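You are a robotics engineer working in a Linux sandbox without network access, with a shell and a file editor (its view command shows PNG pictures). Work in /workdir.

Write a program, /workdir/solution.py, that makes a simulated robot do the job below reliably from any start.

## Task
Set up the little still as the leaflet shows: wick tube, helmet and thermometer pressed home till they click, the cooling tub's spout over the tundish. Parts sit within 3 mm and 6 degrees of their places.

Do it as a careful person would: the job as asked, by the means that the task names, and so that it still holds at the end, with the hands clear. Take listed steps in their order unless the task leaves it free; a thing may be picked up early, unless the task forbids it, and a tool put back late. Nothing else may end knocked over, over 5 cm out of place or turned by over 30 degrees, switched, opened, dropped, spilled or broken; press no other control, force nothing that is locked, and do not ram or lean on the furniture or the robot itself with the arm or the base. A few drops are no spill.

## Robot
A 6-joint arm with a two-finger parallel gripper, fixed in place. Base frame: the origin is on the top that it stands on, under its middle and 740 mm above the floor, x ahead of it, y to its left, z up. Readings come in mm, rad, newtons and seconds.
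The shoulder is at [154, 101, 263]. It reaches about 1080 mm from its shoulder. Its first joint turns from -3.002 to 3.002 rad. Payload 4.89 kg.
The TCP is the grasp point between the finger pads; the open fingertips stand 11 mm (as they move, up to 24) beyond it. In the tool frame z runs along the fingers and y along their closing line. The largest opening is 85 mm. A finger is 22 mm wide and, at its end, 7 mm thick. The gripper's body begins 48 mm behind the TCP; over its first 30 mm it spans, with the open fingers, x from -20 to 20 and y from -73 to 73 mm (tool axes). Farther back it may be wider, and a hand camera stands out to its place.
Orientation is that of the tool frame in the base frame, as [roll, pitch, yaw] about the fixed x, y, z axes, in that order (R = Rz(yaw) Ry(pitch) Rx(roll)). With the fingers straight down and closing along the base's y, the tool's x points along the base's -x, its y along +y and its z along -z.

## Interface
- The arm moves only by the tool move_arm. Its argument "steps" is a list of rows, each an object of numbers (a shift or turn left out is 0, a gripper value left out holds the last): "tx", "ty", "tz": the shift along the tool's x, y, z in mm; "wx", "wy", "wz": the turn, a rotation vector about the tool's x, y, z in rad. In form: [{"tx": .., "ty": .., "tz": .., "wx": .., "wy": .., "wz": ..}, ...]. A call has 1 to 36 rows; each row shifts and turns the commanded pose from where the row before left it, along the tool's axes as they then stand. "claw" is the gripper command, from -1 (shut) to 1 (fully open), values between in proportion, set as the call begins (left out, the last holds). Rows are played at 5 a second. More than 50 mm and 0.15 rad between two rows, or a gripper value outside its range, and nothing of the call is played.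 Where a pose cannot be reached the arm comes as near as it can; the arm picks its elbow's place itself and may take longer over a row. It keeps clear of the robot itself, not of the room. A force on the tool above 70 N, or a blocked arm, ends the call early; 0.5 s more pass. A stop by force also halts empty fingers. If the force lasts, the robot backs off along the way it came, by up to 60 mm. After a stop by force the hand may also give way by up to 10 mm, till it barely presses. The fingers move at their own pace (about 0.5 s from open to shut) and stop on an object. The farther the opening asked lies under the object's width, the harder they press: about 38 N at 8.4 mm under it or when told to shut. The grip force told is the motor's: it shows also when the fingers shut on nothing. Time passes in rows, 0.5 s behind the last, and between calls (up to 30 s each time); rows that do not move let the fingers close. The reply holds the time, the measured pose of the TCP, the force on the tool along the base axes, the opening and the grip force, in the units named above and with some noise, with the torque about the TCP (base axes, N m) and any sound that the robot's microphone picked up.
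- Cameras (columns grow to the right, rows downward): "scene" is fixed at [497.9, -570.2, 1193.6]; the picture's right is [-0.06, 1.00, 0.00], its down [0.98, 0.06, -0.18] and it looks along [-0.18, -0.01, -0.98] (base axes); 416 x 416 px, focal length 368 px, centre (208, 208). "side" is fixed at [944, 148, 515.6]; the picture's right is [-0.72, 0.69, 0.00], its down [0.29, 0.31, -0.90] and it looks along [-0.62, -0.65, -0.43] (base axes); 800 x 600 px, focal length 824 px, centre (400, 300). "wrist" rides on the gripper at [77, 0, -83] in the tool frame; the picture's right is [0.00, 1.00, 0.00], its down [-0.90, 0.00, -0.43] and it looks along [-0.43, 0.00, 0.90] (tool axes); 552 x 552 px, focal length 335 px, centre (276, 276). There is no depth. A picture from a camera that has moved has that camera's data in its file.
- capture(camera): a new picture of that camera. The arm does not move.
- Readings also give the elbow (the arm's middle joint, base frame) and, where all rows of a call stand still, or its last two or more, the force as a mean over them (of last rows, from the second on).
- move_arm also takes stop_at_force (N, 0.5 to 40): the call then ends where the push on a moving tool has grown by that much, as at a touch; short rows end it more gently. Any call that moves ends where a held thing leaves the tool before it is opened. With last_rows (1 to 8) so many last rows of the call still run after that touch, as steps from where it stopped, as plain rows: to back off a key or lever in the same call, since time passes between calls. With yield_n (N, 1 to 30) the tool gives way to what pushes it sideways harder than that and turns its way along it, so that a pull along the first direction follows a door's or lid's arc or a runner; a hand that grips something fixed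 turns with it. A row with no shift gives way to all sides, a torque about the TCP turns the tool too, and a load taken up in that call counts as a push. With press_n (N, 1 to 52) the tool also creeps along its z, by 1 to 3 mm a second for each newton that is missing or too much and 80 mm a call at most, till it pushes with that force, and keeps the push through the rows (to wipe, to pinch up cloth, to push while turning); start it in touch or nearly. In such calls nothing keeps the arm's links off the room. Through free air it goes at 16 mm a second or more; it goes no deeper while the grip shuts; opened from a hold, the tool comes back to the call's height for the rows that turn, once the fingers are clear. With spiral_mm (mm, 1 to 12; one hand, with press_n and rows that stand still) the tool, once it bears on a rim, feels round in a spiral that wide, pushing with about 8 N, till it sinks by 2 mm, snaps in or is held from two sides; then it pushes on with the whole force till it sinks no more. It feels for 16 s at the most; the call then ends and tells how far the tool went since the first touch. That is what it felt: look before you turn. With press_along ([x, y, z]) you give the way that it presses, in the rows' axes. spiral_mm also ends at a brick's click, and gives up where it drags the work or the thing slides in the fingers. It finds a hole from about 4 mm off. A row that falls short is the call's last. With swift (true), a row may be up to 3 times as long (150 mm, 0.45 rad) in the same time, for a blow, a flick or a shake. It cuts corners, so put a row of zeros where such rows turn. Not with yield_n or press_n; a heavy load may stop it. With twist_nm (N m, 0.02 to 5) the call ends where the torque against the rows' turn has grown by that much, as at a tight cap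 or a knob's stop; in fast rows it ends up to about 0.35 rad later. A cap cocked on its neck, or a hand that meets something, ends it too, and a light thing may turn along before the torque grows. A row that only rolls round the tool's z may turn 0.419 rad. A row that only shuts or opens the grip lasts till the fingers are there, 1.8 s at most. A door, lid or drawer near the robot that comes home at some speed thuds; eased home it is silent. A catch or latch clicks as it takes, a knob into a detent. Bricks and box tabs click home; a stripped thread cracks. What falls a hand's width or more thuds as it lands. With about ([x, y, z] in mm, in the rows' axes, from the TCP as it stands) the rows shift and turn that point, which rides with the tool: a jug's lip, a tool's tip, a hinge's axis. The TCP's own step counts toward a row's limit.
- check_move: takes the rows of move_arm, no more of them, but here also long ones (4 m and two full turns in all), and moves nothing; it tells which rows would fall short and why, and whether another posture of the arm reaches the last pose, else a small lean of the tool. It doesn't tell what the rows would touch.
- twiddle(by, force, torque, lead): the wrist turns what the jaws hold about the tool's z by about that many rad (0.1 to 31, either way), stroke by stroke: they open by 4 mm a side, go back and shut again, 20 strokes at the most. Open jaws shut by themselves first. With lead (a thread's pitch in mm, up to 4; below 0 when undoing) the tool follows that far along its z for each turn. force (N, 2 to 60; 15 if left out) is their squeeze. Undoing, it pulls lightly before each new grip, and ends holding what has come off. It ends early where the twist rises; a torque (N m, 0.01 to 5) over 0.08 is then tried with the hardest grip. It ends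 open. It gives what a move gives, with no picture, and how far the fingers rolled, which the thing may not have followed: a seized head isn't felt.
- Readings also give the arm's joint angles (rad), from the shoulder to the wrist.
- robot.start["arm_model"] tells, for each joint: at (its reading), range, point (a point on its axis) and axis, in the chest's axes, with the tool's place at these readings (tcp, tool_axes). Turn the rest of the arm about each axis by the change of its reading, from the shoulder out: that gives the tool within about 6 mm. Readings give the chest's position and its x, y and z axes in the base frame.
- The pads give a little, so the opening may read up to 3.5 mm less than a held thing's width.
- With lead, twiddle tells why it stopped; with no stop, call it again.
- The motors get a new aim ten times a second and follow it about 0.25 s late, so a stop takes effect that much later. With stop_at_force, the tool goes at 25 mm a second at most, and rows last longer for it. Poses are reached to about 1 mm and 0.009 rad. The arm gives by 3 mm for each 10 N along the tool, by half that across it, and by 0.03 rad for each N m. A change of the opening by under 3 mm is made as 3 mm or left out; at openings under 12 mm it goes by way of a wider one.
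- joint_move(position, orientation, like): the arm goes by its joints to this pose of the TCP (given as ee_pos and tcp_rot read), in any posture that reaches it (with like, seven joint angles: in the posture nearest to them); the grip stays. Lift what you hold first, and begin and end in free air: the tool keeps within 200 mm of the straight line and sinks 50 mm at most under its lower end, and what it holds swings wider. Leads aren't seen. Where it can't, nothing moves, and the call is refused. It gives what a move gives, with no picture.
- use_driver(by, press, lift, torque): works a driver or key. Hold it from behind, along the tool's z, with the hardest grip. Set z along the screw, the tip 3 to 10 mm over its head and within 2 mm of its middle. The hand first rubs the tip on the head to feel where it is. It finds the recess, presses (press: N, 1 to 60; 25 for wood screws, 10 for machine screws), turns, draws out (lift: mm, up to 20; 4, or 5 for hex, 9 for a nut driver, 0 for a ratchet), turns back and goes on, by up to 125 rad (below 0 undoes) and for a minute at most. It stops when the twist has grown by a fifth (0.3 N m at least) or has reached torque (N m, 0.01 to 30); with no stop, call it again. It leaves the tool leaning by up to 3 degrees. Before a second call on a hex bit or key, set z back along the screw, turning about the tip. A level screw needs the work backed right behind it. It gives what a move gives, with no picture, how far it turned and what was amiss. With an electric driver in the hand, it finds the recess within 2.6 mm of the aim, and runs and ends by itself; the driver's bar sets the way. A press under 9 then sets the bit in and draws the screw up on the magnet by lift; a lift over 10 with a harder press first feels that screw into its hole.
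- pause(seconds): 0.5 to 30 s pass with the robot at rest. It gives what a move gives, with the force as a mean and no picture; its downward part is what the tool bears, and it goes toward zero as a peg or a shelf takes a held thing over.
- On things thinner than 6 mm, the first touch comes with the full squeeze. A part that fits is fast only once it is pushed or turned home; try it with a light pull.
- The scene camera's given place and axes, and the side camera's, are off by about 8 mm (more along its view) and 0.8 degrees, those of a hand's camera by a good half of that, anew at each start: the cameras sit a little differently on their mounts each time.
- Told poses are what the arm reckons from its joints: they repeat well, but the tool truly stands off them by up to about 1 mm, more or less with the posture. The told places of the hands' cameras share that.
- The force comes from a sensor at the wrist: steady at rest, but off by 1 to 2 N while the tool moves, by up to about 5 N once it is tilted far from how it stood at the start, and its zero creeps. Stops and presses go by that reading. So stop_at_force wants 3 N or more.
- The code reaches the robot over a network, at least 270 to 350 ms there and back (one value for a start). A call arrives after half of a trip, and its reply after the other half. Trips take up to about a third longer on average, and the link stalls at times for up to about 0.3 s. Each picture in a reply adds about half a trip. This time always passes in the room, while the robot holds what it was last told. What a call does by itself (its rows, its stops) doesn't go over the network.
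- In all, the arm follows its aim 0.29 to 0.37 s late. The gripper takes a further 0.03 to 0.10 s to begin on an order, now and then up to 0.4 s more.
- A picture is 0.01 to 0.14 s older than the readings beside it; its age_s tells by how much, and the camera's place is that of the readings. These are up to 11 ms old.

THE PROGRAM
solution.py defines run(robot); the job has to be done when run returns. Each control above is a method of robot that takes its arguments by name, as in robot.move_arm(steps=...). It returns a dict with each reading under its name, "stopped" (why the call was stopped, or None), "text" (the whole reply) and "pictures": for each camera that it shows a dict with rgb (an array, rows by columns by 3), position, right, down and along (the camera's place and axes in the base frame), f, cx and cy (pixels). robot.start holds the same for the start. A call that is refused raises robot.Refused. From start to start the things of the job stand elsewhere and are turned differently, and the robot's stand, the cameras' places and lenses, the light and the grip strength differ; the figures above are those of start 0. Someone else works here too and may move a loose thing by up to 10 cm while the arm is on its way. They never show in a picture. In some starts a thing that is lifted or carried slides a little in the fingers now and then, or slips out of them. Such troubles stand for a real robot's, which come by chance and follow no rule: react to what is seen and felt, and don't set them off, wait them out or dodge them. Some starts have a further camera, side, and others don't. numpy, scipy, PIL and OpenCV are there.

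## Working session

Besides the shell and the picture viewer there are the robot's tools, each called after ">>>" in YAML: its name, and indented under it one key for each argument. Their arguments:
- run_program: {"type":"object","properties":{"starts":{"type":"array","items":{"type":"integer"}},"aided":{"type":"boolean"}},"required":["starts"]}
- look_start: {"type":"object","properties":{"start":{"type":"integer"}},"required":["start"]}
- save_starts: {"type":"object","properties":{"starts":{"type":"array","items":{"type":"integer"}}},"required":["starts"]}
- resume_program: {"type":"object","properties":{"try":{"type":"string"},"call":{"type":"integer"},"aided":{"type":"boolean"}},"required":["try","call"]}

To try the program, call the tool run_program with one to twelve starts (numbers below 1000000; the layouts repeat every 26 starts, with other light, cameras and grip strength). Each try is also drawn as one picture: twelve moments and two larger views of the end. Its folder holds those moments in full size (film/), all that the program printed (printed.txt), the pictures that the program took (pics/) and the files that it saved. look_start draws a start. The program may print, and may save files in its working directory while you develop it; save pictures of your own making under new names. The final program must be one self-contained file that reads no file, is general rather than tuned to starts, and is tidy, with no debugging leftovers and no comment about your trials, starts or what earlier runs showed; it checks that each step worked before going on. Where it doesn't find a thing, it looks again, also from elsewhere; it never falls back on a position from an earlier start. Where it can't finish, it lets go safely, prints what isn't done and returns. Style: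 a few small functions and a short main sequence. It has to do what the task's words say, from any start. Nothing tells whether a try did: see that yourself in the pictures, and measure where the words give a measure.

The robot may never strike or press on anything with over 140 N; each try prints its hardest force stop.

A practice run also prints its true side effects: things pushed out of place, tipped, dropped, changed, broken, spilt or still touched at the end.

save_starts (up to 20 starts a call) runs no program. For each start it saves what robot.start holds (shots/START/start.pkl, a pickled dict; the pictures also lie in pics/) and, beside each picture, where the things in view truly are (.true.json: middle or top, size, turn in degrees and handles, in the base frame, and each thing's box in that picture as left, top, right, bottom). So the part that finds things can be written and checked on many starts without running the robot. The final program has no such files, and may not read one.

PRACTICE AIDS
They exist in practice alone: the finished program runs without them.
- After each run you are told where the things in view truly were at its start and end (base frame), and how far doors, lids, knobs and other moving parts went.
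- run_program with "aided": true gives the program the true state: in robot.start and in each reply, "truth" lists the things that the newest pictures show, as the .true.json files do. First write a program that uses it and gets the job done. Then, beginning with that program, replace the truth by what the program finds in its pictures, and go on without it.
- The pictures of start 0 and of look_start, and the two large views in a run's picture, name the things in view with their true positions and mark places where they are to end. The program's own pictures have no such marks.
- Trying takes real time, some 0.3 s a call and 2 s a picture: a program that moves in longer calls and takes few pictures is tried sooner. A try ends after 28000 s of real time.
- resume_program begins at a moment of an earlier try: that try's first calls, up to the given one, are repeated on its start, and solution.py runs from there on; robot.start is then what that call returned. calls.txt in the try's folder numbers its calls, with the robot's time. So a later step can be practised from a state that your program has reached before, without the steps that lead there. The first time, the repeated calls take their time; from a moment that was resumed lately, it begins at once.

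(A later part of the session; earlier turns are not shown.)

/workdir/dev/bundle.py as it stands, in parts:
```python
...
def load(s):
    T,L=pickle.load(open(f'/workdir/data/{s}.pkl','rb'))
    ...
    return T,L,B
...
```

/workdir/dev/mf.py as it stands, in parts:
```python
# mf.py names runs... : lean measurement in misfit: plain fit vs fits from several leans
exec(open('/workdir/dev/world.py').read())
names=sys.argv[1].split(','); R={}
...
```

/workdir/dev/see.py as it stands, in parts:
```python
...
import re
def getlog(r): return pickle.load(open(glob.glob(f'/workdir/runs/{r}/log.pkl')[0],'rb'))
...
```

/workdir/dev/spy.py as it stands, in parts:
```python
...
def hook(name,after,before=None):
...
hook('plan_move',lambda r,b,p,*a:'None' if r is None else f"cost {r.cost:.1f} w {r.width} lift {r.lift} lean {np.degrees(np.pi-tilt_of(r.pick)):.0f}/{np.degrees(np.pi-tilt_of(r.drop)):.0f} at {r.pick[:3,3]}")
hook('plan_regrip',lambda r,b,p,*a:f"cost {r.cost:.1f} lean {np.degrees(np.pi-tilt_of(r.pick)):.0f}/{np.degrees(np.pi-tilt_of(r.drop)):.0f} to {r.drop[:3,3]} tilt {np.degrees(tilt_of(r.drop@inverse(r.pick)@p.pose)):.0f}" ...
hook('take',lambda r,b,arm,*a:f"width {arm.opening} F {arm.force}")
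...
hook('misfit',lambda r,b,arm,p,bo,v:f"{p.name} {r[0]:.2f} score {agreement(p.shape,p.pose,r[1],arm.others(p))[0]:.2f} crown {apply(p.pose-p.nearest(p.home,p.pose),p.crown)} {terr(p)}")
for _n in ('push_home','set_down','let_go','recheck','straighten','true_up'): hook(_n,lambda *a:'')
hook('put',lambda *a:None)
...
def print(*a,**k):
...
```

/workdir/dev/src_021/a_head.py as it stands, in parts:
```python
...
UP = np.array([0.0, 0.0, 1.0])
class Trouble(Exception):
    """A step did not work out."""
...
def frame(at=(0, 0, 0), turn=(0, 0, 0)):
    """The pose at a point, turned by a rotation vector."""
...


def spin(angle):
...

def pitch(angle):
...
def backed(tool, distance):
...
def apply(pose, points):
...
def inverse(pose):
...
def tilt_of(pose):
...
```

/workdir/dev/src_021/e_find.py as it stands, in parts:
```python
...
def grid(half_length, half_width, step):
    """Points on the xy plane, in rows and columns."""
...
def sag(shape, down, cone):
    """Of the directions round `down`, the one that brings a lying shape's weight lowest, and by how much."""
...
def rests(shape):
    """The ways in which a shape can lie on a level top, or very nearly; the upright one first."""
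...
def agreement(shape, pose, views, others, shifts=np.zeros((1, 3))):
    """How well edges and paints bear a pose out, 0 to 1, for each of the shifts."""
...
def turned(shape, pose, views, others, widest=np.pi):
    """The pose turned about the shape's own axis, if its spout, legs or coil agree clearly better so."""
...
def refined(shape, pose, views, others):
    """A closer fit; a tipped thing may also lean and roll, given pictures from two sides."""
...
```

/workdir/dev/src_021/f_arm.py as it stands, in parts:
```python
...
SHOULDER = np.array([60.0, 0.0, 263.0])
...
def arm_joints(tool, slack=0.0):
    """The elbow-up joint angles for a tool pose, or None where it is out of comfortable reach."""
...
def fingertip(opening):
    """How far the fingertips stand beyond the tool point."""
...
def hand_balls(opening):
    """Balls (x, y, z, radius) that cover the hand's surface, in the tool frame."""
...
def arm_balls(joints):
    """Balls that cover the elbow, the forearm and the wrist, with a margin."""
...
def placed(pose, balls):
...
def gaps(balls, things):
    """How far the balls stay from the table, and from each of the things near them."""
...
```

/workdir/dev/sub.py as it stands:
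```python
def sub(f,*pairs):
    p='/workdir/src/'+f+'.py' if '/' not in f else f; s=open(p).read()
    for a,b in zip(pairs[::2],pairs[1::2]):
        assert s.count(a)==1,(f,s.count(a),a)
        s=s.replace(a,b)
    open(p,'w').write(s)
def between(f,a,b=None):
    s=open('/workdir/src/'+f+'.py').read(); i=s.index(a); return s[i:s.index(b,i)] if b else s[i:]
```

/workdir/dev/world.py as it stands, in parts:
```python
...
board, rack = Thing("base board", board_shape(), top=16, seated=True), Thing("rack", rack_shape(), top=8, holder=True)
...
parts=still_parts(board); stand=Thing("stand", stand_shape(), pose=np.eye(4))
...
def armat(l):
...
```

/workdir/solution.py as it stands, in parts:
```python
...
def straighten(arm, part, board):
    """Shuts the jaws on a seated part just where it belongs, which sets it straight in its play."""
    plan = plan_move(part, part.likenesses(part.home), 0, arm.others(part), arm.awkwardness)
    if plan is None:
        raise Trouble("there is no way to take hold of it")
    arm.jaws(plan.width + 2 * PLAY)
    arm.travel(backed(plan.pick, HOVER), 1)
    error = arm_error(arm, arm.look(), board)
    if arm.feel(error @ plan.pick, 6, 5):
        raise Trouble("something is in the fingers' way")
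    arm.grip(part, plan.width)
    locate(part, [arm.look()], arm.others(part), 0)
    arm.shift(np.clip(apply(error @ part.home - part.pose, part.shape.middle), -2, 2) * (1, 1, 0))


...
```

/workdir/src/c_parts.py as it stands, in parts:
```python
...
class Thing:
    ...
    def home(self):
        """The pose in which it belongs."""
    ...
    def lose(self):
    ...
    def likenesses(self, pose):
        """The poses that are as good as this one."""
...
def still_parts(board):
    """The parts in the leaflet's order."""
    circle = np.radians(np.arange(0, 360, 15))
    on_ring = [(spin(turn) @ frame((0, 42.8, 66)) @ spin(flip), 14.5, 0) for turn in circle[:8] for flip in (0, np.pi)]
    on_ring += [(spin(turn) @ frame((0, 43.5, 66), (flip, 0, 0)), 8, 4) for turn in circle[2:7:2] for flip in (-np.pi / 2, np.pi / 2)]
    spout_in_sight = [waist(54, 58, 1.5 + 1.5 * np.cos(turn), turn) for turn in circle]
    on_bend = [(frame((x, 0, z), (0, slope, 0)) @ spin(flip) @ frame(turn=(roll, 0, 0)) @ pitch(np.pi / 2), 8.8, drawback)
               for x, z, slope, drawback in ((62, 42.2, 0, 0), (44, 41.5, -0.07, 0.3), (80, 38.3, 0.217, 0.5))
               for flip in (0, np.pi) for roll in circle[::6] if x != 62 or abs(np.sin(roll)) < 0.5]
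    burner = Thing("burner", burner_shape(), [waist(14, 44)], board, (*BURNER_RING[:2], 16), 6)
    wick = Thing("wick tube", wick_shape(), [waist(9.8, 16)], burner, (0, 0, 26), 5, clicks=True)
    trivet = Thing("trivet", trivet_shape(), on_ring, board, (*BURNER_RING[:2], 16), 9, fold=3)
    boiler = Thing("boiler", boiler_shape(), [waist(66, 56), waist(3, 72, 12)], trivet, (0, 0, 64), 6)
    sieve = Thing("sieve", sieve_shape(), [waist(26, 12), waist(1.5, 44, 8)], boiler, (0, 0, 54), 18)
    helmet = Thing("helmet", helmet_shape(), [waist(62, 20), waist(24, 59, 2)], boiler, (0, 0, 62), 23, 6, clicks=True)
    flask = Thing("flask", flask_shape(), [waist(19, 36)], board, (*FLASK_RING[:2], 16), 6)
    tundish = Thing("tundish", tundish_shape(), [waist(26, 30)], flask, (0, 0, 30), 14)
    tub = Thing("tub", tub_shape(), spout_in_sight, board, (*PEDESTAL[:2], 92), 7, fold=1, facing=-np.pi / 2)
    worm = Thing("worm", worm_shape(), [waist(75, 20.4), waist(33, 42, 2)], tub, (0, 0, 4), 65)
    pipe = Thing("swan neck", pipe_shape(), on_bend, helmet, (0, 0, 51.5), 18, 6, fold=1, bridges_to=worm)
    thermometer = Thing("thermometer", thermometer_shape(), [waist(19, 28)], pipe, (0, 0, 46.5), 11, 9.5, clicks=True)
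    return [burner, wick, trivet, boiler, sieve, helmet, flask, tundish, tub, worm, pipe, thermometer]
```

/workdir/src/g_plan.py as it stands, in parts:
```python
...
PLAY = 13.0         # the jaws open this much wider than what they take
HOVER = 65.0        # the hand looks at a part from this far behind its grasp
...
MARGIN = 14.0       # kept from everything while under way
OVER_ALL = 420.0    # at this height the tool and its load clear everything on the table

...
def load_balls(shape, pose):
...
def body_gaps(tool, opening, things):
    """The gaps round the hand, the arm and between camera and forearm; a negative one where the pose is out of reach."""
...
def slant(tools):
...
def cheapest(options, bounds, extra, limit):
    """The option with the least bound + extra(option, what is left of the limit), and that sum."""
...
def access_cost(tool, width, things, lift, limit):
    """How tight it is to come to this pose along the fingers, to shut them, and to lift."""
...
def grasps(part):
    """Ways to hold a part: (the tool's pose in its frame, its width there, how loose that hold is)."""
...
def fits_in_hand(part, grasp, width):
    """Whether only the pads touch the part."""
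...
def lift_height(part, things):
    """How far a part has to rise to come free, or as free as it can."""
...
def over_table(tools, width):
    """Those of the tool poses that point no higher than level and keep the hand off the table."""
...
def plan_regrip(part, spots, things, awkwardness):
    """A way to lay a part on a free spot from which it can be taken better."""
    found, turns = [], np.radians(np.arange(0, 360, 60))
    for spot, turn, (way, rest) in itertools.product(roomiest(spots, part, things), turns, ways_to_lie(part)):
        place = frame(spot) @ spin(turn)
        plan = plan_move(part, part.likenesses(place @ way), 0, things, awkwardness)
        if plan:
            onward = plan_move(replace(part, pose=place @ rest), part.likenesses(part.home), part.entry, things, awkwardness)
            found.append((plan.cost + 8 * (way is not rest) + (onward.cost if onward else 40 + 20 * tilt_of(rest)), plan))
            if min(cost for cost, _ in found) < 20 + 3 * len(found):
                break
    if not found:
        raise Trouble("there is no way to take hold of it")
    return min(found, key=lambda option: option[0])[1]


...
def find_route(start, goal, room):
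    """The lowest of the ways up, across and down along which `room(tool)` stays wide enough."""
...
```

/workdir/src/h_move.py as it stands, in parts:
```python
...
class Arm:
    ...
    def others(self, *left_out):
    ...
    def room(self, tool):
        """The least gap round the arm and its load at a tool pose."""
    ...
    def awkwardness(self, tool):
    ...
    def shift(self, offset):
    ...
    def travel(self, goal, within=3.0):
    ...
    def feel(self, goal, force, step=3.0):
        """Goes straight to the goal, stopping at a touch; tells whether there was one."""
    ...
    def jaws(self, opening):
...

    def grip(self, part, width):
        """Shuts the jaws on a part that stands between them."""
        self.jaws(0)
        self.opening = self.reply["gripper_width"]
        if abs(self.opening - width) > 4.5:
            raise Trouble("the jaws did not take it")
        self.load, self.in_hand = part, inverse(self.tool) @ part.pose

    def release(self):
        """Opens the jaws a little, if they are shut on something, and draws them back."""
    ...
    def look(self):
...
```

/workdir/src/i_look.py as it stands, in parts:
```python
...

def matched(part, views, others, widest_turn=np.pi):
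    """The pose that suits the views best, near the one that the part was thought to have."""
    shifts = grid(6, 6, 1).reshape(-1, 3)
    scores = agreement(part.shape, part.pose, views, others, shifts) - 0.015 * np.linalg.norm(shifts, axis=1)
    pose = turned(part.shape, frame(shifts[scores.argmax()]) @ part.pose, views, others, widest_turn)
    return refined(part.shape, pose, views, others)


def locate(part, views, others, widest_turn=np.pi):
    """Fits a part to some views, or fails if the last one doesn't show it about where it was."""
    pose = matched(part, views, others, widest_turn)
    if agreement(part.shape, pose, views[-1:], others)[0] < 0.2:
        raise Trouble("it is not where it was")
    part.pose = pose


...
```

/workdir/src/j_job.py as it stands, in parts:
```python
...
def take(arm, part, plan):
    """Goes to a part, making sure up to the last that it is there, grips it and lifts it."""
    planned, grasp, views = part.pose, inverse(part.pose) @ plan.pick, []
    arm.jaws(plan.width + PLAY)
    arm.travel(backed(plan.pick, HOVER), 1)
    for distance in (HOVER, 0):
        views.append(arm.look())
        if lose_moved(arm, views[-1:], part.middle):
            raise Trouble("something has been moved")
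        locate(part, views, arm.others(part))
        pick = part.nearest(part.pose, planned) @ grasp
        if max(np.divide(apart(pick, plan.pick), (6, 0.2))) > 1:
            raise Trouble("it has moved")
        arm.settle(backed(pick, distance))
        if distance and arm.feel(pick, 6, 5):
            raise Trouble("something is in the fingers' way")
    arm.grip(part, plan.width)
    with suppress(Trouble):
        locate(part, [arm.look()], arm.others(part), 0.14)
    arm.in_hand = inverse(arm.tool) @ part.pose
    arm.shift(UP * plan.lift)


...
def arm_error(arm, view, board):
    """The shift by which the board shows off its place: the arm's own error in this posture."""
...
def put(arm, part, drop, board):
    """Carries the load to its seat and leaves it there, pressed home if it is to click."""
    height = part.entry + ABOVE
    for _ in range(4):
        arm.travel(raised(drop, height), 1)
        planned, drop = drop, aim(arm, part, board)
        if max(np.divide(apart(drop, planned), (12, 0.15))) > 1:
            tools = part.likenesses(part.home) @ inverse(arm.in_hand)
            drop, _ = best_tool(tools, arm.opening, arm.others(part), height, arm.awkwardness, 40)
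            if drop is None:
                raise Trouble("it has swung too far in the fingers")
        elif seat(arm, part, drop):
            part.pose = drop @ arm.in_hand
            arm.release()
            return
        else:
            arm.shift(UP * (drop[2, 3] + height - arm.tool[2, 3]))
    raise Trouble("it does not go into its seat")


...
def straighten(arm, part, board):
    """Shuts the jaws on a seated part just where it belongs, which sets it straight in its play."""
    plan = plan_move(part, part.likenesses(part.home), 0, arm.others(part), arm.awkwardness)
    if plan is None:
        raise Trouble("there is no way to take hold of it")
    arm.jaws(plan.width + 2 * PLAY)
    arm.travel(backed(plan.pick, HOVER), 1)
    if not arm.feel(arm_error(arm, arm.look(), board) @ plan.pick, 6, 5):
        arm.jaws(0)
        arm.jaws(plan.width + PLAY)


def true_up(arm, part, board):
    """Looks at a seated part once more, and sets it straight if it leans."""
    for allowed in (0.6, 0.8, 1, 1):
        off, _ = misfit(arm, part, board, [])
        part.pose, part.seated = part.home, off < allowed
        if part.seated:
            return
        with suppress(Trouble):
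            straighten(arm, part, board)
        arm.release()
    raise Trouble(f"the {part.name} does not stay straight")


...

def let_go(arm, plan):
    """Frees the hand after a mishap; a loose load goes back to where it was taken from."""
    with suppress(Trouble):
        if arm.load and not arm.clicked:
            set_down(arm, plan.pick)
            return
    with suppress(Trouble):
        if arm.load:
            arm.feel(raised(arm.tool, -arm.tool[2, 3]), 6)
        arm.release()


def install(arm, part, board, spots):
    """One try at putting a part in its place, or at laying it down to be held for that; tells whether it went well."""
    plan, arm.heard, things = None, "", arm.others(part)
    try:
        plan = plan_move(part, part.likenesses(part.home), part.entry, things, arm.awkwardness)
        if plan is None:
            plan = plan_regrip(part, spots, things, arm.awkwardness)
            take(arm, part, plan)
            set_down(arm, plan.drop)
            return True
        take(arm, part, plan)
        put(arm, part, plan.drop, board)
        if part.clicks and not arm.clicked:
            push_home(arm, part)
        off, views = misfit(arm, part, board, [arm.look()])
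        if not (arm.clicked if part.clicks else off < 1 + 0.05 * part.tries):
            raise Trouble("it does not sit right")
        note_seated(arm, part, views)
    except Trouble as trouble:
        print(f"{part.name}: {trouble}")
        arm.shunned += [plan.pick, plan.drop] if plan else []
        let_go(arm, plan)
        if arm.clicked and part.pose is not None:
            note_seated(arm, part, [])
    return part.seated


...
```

```bash
cd /workdir; python - <<'E'
exec(open('dev/sub.py').read())
sub('j_job',between('j_job','    error = arm_error(arm, arm.look(), board)\n    if arm.feel(error','\n\ndef true_up'),
'''    if not arm.feel(arm_error(arm, arm.look(), board) @ plan.pick, 6, 5):
        arm.jaws(0)
        arm.jaws(plan.width + PLAY)
''','''        arm.release()
        part.pose = part.home
''','''        arm.release()
''')
E
sed -n '/== trivet/,/== boiler/p' runs/022_start93/trace.txt | cut -c1-200
cat > dev/plan3.py <<'E'
# plan3.py run seed N name : where random lying poses have no pick at all, and why
exec(open('/workdir/dev/world.py').read())
import collections
L=getlog(sys.argv[1]); l=next(l for l in L if l[0].startswith('burner')); del L
rng=np.random.default_rng(int(sys.argv[2])); N=int(sys.argv[3]); CASES=[]
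for name in sys.argv[4:]:
    p=next(q for q in parts if q.name.startswith(name)); ways={}
    for w in rests(p.shape):
        if sag(p.shape,-w[2,:3],0.13)[1]<0.3: ways.setdefault(round(np.degrees(tilt_of(w))/10),[]).append(w)
    for key,ws in sorted(ways.items()):
      for rep in range(N):
        if key==0: continue
        for t in T: t.pose=l[4]['poses'][t.name]
        arm=armat(l)
        for q in parts[:parts.index(p)]: q.pose=q.home
        start=p.middle*(1,1,0)
        while True:
            s=rng.uniform(); at_=start*(1-s)+s*p.home[:3,3]*(1,1,0)+np.r_[rng.normal(size=2)*50,0]
            p.pose=frame(at_)@spin(rng.uniform(0,6.28))@ws[rng.integers(len(ws))]
            g=gaps(load_balls(p.shape,p.pose),arm.others(p))
            if len(g)<2 or g[1:].min()>5: break
        th=arm.others(p); why=collections.Counter(); best=np.inf; lift=lift_height(p,th); CASES.append((p.name,{t.name:t.pose for t in T}))
        for grasp,w,loose in grasps(p):
            if loose>7 or not fits_in_hand(p,grasp,w): continue
            for tool in over_table(p.likenesses(p.pose)[::3]@grasp,w):
                if slant(tool)>10: continue
                if arm_joints(tool) is None: why['reach']+=1; continue
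                c=access_cost(tool,w,th,lift,40)
                if c<40: why['ok']+=1; best=min(best,c+loose+arm.awkwardness(tool)); continue
                b=placed(tool,hand_balls(round(w+PLAY))); ab=arm_balls(arm_joints(tool))
                k=[t.name for t in th if gaps(b,[t])[1:].min(initial=9)<=1]+['arm:'+t.name for t in th if gaps(ab,[t])[1:].min(initial=9)<=1]+['table']*int(gaps(b,[])[0]<=1)
                why[k[0] if k else 'on way']+=1
        print(p.name,f"r{np.hypot(at_[0]-60,at_[1]):.0f} t{np.degrees(tilt_of(p.pose)):.0f}",apply(inverse(board.pose),at_)[:2].round(),'lift',lift,f'best {best:.0f}',dict(why),flush=True)
pickle.dump(CASES,open(f'/tmp/cases_{sys.argv[4]}.pkl','wb'))
E
export OMP_NUM_THREADS=1 OPENBLAS_NUM_THREADS=1; (timeout 500 python dev/plan3.py 022_start101 1 2 thermo wick > /tmp/a.txt 2>&1 & timeout 500 python dev/plan3.py 022_start92 2 1 swan > /tmp/b.txt 2>&1; wait); cat /tmp/a.txt /tmp/b.txt
```

```text
#121 == trivet 333.8 try 0 err [ 0.6 -1.9  0. ] tilt 0.0/0 yaw 0.2
#121   plan_move cost 3.4 w 14.5 lift 14 lean 30/30 at [ 221.4 -994.5   78.4]
#125   locate 0.46 moved [ 0.6 -1.2  0. ] err [ 1.3 -3.1  0. ] tilt 0.0/0 yaw 0.0
#131   locate 0.36 moved [-0.2 -0.2  0. ] err [ 1.1 -3.3  0. ] tilt 0.0/0 yaw 0.2
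#137    TRUTH MOVED trivet [181.0, -1010.0, 35.0] [182.0, -1013.0, 35.0] 0
#137   locate 0.27 moved [-3.2 -4.4  0. ] err [-3.1 -4.7  0. ] tilt 0.0/0 yaw -3.9
#138   take width 14.1 F [-0.5 -0.7 -2.8]
#143   check_hold 0.28 d [-0.2 -0.1  0. ] [ 0.  -0.1 -0.1] err [ 0.7  4.5 -1.6] tilt 0.6/1 yaw -4.1
#143   sighted base board [-1.1  1.4] + [-0.3  0.1]
#149    MOVE trivet:lower<seat<put ['press_n'] wrist_force: [-1.7, 1.6, 8.8] | gripper_width: 14.1
#150    MOVE trivet:lower<seat<put ['press_n', 'spiral_mm'] wrist_force: [-0.9, 0.0, -1.1] | gripper_width: 13.7 | the tool went since the first touch: [-0.3, 1.3, -6.8] | stopped in row 8: it sank an
#150   lower True [-0.3  0.4 -0.2] F [-0.1 -0.2  1. ]
#152   press clicked False sank [-0.7 -0.8 -0.2] calls 2 F [-2.4  2.8 12.2]
#156   seat True [-0.5  0.5 -0.6] F [-0.6  0.3  4.6]
#161   misfit trivet 0.39 score 0.47 d [-0.3  1.1  0.2] err [ 0.6 -0.5  0.2] tilt 0.6/0 yaw -0.2
#161   sighted trivet [0. 0.] + [-0.1  0.1]
#161 PRINT trivet: in place
#161 == boiler 423.9 try 0 err [ 0.6 -1.7  0. ] tilt 0.0/0
thermometer r487 t48 [-7. 93.] lift 26 best 4 {'burner': 47, 'wick tube': 25, 'trivet': 50, 'boiler': 66, 'base board': 16, 'arm:stand': 50, 'arm:wall': 14, 'ok': 32}
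thermometer r469 t48 [  4. 121.] lift 14 best 2 {'reach': 151, 'ok': 82, 'boiler': 3, 'trivet': 64}
thermometer r549 t90 [-76. 111.] lift 14 best 14 {'reach': 166, 'base board': 30, 'arm:stand': 12, 'boiler': 2, 'trivet': 114, 'ok': 8}
thermometer r345 t90 [145.  93.] lift 20 best inf {'base board': 307, 'arm:stand': 6, 'arm:leaflet': 5, 'reach': 14}
thermometer r468 t180 [ -1. 146.] lift 14 best 8 {'ok': 74, 'trivet': 14, 'reach': 19, 'boiler': 5, 'arm:swan neck': 6, 'arm:stand': 10, 'arm:leaflet': 6, 'arm:tub': 2, 'leaflet': 7, 'arm:wall': 1, 'tub': 5, 'base board': 1, 'burner': 2}
thermometer r466 t180 [ 11. 107.] lift 14 best 8 {'base board': 37, 'tub': 25, 'trivet': 27, 'ok': 24, 'boiler': 16, 'arm:tub': 3, 'on way': 2, 'arm:stand': 5, 'arm:leaflet': 1, 'wick tube': 1, 'tundish': 2, 'burner': 2, 'reach': 5, 'leaflet': 2}
wick tube r390 t49 [ 92. 105.] lift 17 best inf {'reach': 56, 'worm': 46, 'thermometer': 43, 'base board': 16}
wick tube r538 t49 [-61.  95.] lift 20 best inf {'base board': 157, 'boiler': 4}
wick tube r291 t90 [192. 121.] lift 14 best 12 {'worm': 40, 'reach': 67, 'swan neck': 10, 'stand': 1, 'ok': 10}
wick tube r430 t90 [54. 91.] lift 26 best inf {'reach': 64, 'worm': 2, 'thermometer': 54, 'swan neck': 1, 'burner': 7}
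wick tube r634 t141 [-162.  104.] lift 14 best 8 {'boiler': 71, 'ok': 20, 'arm:leaflet': 13, 'on way': 4, 'leaflet': 26}
wick tube r472 t141 [ -0. 123.] lift 14 best 6 {'reach': 65, 'ok': 31, 'base board': 6, 'arm:stand': 2, 'worm': 30}
wick tube r319 t180 [150. 152.] lift 53 best 12 {'worm': 468, 'ok': 7, 'swan neck': 11, 'on way': 2, 'reach': 232}
wick tube r457 t180 [ 15. 126.] lift 14 best 4 {'ok': 293, 'base board': 147, 'reach': 78, 'thermometer': 19, 'arm:stand': 20, 'worm': 76, 'on way': 3, 'leaflet': 58, 'burner': 26}
swan neck r315 t90 [112. 132.] lift 14 best inf {'reach': 164, 'tub': 82, 'trivet': 2}
swan neck r370 t154 [ 62. 107.] lift 14 best inf {'arm:stand': 34, 'reach': 2}
swan neck r295 t165 [134. 129.] lift 14 best inf {'reach': 78, 'stand': 32}
swan neck r283 t168 [142. 144.] lift 5 best 9 {'reach': 152, 'stand': 30, 'ok': 32}
```

```bash
cd /workdir && python - <<'E'
exec(open('dev/sub.py').read())
sub('c_parts','(80, 38.3, 0.217, 0.5))','(80, 38.3, 0.217, 0.5), (120, 29.5, 0.217, 3))')
sub('g_plan','''OVER_ALL = 420.0''','''PUSH = 45.0         # a part that lies hemmed in is pushed this far
OVER_ALL = 420.0''',
'''    """A way to lay a part on a free spot from which it can be taken better."""''','''    """A way to lay a part on a free spot from which it can be taken better, or None."""''',
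'''    if not found:
        raise Trouble("there is no way to take hold of it")
    return min(found, key=lambda option: option[0])[1]
''','''    return min(found, key=lambda option: option[0], default=(0, None))[1]


def pushes(part, things):
    """Ways to push a lying part: (the shut hand's first pose, its stroke, how poor the place is that it leads to)."""
    cloud = load_balls(part.shape, part.pose)
    foot = np.r_[apply(part.pose, part.shape.centroid)[:2], cloud[:, 2].min()]
    for turn, aside in itertools.product(np.radians(np.arange(0, 360, 15)), (0, -8, 8)):
        lane = frame(foot) @ spin(turn) @ frame((0, aside, 0))
        ahead, across, _ = apply(inverse(lane), cloud[:, :3]).T
        way, in_lane = lane[:3, 0], ahead[np.abs(across) < 12]
        rooms = [gaps(placed(frame(step * way + 3 * UP), cloud), things)[1:].min(initial=25) for step in np.linspace(0, PUSH, 10)]
        if foot[2] < 20 and len(in_lane) and min(rooms) > min(rooms[0], 2.5) - 0.5:
            strain = max(abs(np.linalg.norm((foot + PUSH * way - SHOULDER)[:2]) - 550), 100)
            for side, lean in itertools.product(np.radians(np.arange(0, 360, 30)), (0, 0.4, -0.4, 0.8, -0.8)):
                tips = lane @ frame((in_lane.min() - 14, 0, 3 + 8 * abs(lean))) @ spin(side) @ pitch(np.pi + lean)
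                yield backed(tips, fingertip(0)), (PUSH + 6) * way, strain / 10 - rooms[-1] / 2 + abs(aside) / 4


def plan_push(part, things, awkwardness):
    """The shut hand's first and last pose for pushing a part to where there is more room."""
    def crowding(push, _):
        first, stroke, _ = push
        coming = (body_gaps(backed(first, distance), 0, [*things, part]) for distance in (0, 15, 35, HOVER))
        going = (body_gaps(frame(share * stroke + height * UP) @ first, 0, things)
                 for share, height in ((0.25, 0), (0.5, 0), (0.75, 0), (1, 0), (1, HOVER / 2), (1, HOVER)))
        return max(map(tightness, itertools.chain(coming, going)))

    options = list(pushes(part, things))
    push, _ = cheapest(options, [poor + awkwardness(first) for first, _, poor in options], crowding, 80)
    if push is None:
        raise Trouble("there is no way to take hold of it")
    return push[0], frame(push[1]) @ push[0]
''')
sub('h_move','''    def grip(self, part, width):''','''    def approach(self, tool, opening):
        """Goes to where the hand faces a pose with the jaws this far open; they are no wider on the way."""
        self.jaws(min(self.opening, opening))
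        self.travel(backed(tool, HOVER), 1)
        self.jaws(opening)

    def grip(self, part, width):''')
sub('i_look',between('i_look','def matched(','    if agreement(part.shape, pose, views[-1:]'),
'''def matched(part, views, others, gripped=False):
    """The pose that suits the views best, near the one that the part was thought to have."""
    shifts = (grid(2, 2, 0.5) if gripped else grid(6, 6, 1)).reshape(-1, 3)
    scores = agreement(part.shape, part.pose, views, others, shifts) - 0.015 * np.linalg.norm(shifts, axis=1)
    pose = turned(part.shape, frame(shifts[scores.argmax()]) @ part.pose, views, others, 0.14 if gripped else np.pi)
    return refined(part.shape, pose, views, others)


def locate(part, views, others, gripped=False):
    """Fits a part to some views, or fails if the last one doesn't show it about where it was."""
    pose = matched(part, views, others, gripped)
''')
sub('j_job','''    arm.jaws(plan.width + PLAY)
    arm.travel(backed(plan.pick, HOVER), 1)
    for distance''','''    arm.approach(plan.pick, plan.width + PLAY)
    for distance''','arm.others(part), 0.14)','arm.others(part), gripped=True)',
'''    arm.jaws(plan.width + 2 * PLAY)
    arm.travel(backed(plan.pick, HOVER), 1)
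''','''    arm.approach(plan.pick, plan.width + 2 * PLAY)
''',
'''def let_go(arm, plan):''','''def push_free(arm, part):
    """Pushes a part that can't be taken where it lies to where there is more room."""
    first, last = plan_push(part, arm.others(part), arm.awkwardness)
    arm.shunned.append(first)
    arm.approach(first, 0)
    if not arm.feel(first, 6, 5):
        arm.feel(last, 6)
        part.lose()
    arm.shift(UP * HOVER)


def let_go(arm, plan):''',
'''            plan = plan_regrip(part, spots, things, arm.awkwardness)
            take(arm, part, plan)
''','''            plan = plan_regrip(part, spots, things, arm.awkwardness)
            if plan is None:
                push_free(arm, part)
                return False
            take(arm, part, plan)
''')
sub('/workdir/dev/spy.py',"'straighten','true_up'","'straighten','true_up','push_free'",'''hook('plan_regrip',lambda r,b,p,*a:f"cost''','''hook('plan_regrip',lambda r,b,p,*a:'None' if r is None else f"cost''')
E
cat > dev/plan4.py <<'E'
# plan4.py case-files : plan_push on the saved cases
exec(open('/workdir/dev/world.py').read())
for f,r in zip(sys.argv[1::2],sys.argv[2::2]):
  l=next(l for l in getlog(r) if l[0].startswith('burner'))
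  for name,poses in pickle.load(open(f,'rb')):
    for t in T: t.pose=poses[t.name]
    p=P[name]; arm=armat(l); t0=time.time(); B=inverse(board.pose); out=f"{name[:6]} t{np.degrees(tilt_of(p.pose)):.0f} {apply(B,p.middle)[:2].round()}"
    try: a,b=plan_push(p,arm.others(p),arm.awkwardness)
    except Trouble: print(out,'NONE',f'{time.time()-t0:.0f}s',flush=True); continue
    arm.opening=0; ok=find_route(arm.tool,backed(a,HOVER),arm.room) is not None
    print(out,'stroke',(B@b-B@a)[:2,3].round(),f'lean {np.degrees(np.pi-tilt_of(a)):.0f} route {ok} {time.time()-t0:.0f}s',flush=True)
E
export OMP_NUM_THREADS=1 OPENBLAS_NUM_THREADS=1; (timeout 550 python dev/plan4.py /tmp/cases_thermo.pkl 022_start101 > /tmp/a.txt 2>&1 & timeout 550 python dev/plan4.py /tmp/cases_swan.pkl 022_start92 > /tmp/b.txt 2>&1; wait); cat /tmp/a.txt /tmp/b.txt
```

```text
thermo t48 [-7. 93.] stroke [-49.  13.] lean 23 route True 122s
thermo t48 [  4. 121.] stroke [-49.  13.] lean 23 route True 79s
thermo t90 [-76. 111.] stroke [-49.  13.] lean 23 route True 94s
thermo t90 [145.  93.] stroke [-36.  36.] lean 0 route True 54s
thermo t180 [ -1. 146.] stroke [-51.  -0.] lean 23 route True 88s
thermo t180 [ 11. 107.] stroke [-49.  13.] lean 23 route True 86s
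swan n t90 [112. 132.] stroke [-44.  26.] lean 23 route True 22s
swan n t154 [ 62. 107.] stroke [-49. -13.] lean 46 route True 91s
swan n t165 [134. 129.] stroke [-44. -25.] lean 23 route True 13s
swan n t168 [142. 144.] stroke [-44. -25.] lean 46 route True 13s
```

```bash
cd /workdir; ls; wc -l src/*; cat dev/build.sh; ls runs | tail -20
```

```text
__pycache__
data
dev
logs
pics
runs
shots
solution.py
src
start0
view
   93 src/a_head.py
  139 src/b_model.py
  202 src/c_parts.py
  222 src/d_view.py
  251 src/e_find.py
  107 src/f_arm.py
  269 src/g_plan.py
  167 src/h_move.py
  196 src/i_look.py
  315 src/j_job.py
 1961 total
#!/bin/bash
# build.sh [extra files]: concatenates src/*.py (+extras) into solution.py
cd /workdir; cat src/*.py "$@" | python -c "import sys; open('solution.py','w').write(sys.stdin.read().rstrip()+'\n')"; python -m py_compile solution.py && wc -l solution.py
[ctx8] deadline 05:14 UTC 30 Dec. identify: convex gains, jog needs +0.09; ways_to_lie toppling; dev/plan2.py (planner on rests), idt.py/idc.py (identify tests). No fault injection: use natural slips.
Run 018 (spy, aided flag; 8,5,7,11,16,21,24,13): all complete. src snapshot dev/src_018
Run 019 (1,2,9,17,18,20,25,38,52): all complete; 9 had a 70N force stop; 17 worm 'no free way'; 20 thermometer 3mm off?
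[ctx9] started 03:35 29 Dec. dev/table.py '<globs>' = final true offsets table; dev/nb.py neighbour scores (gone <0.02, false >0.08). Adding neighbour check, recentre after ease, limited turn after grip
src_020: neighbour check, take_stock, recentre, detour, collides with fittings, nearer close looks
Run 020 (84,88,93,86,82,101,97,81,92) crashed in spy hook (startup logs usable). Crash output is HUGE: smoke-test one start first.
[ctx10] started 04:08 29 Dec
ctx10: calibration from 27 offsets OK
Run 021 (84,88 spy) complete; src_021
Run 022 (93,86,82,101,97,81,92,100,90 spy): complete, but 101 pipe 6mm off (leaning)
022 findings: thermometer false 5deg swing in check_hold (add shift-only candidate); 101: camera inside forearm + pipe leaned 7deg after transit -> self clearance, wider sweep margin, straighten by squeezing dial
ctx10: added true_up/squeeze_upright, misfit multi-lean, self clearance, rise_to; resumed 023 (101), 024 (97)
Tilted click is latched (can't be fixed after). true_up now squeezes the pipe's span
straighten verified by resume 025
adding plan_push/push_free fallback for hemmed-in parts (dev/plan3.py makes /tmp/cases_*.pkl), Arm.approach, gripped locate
020_start84
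020_start86
020_start88
020_start92
020_start93
020_start97
021_start84
021_start88
022_start100
022_start101
022_start81
022_start82
022_start86
022_start90
022_start92
022_start93
022_start97
023_start101
024_start97
025_start101
```

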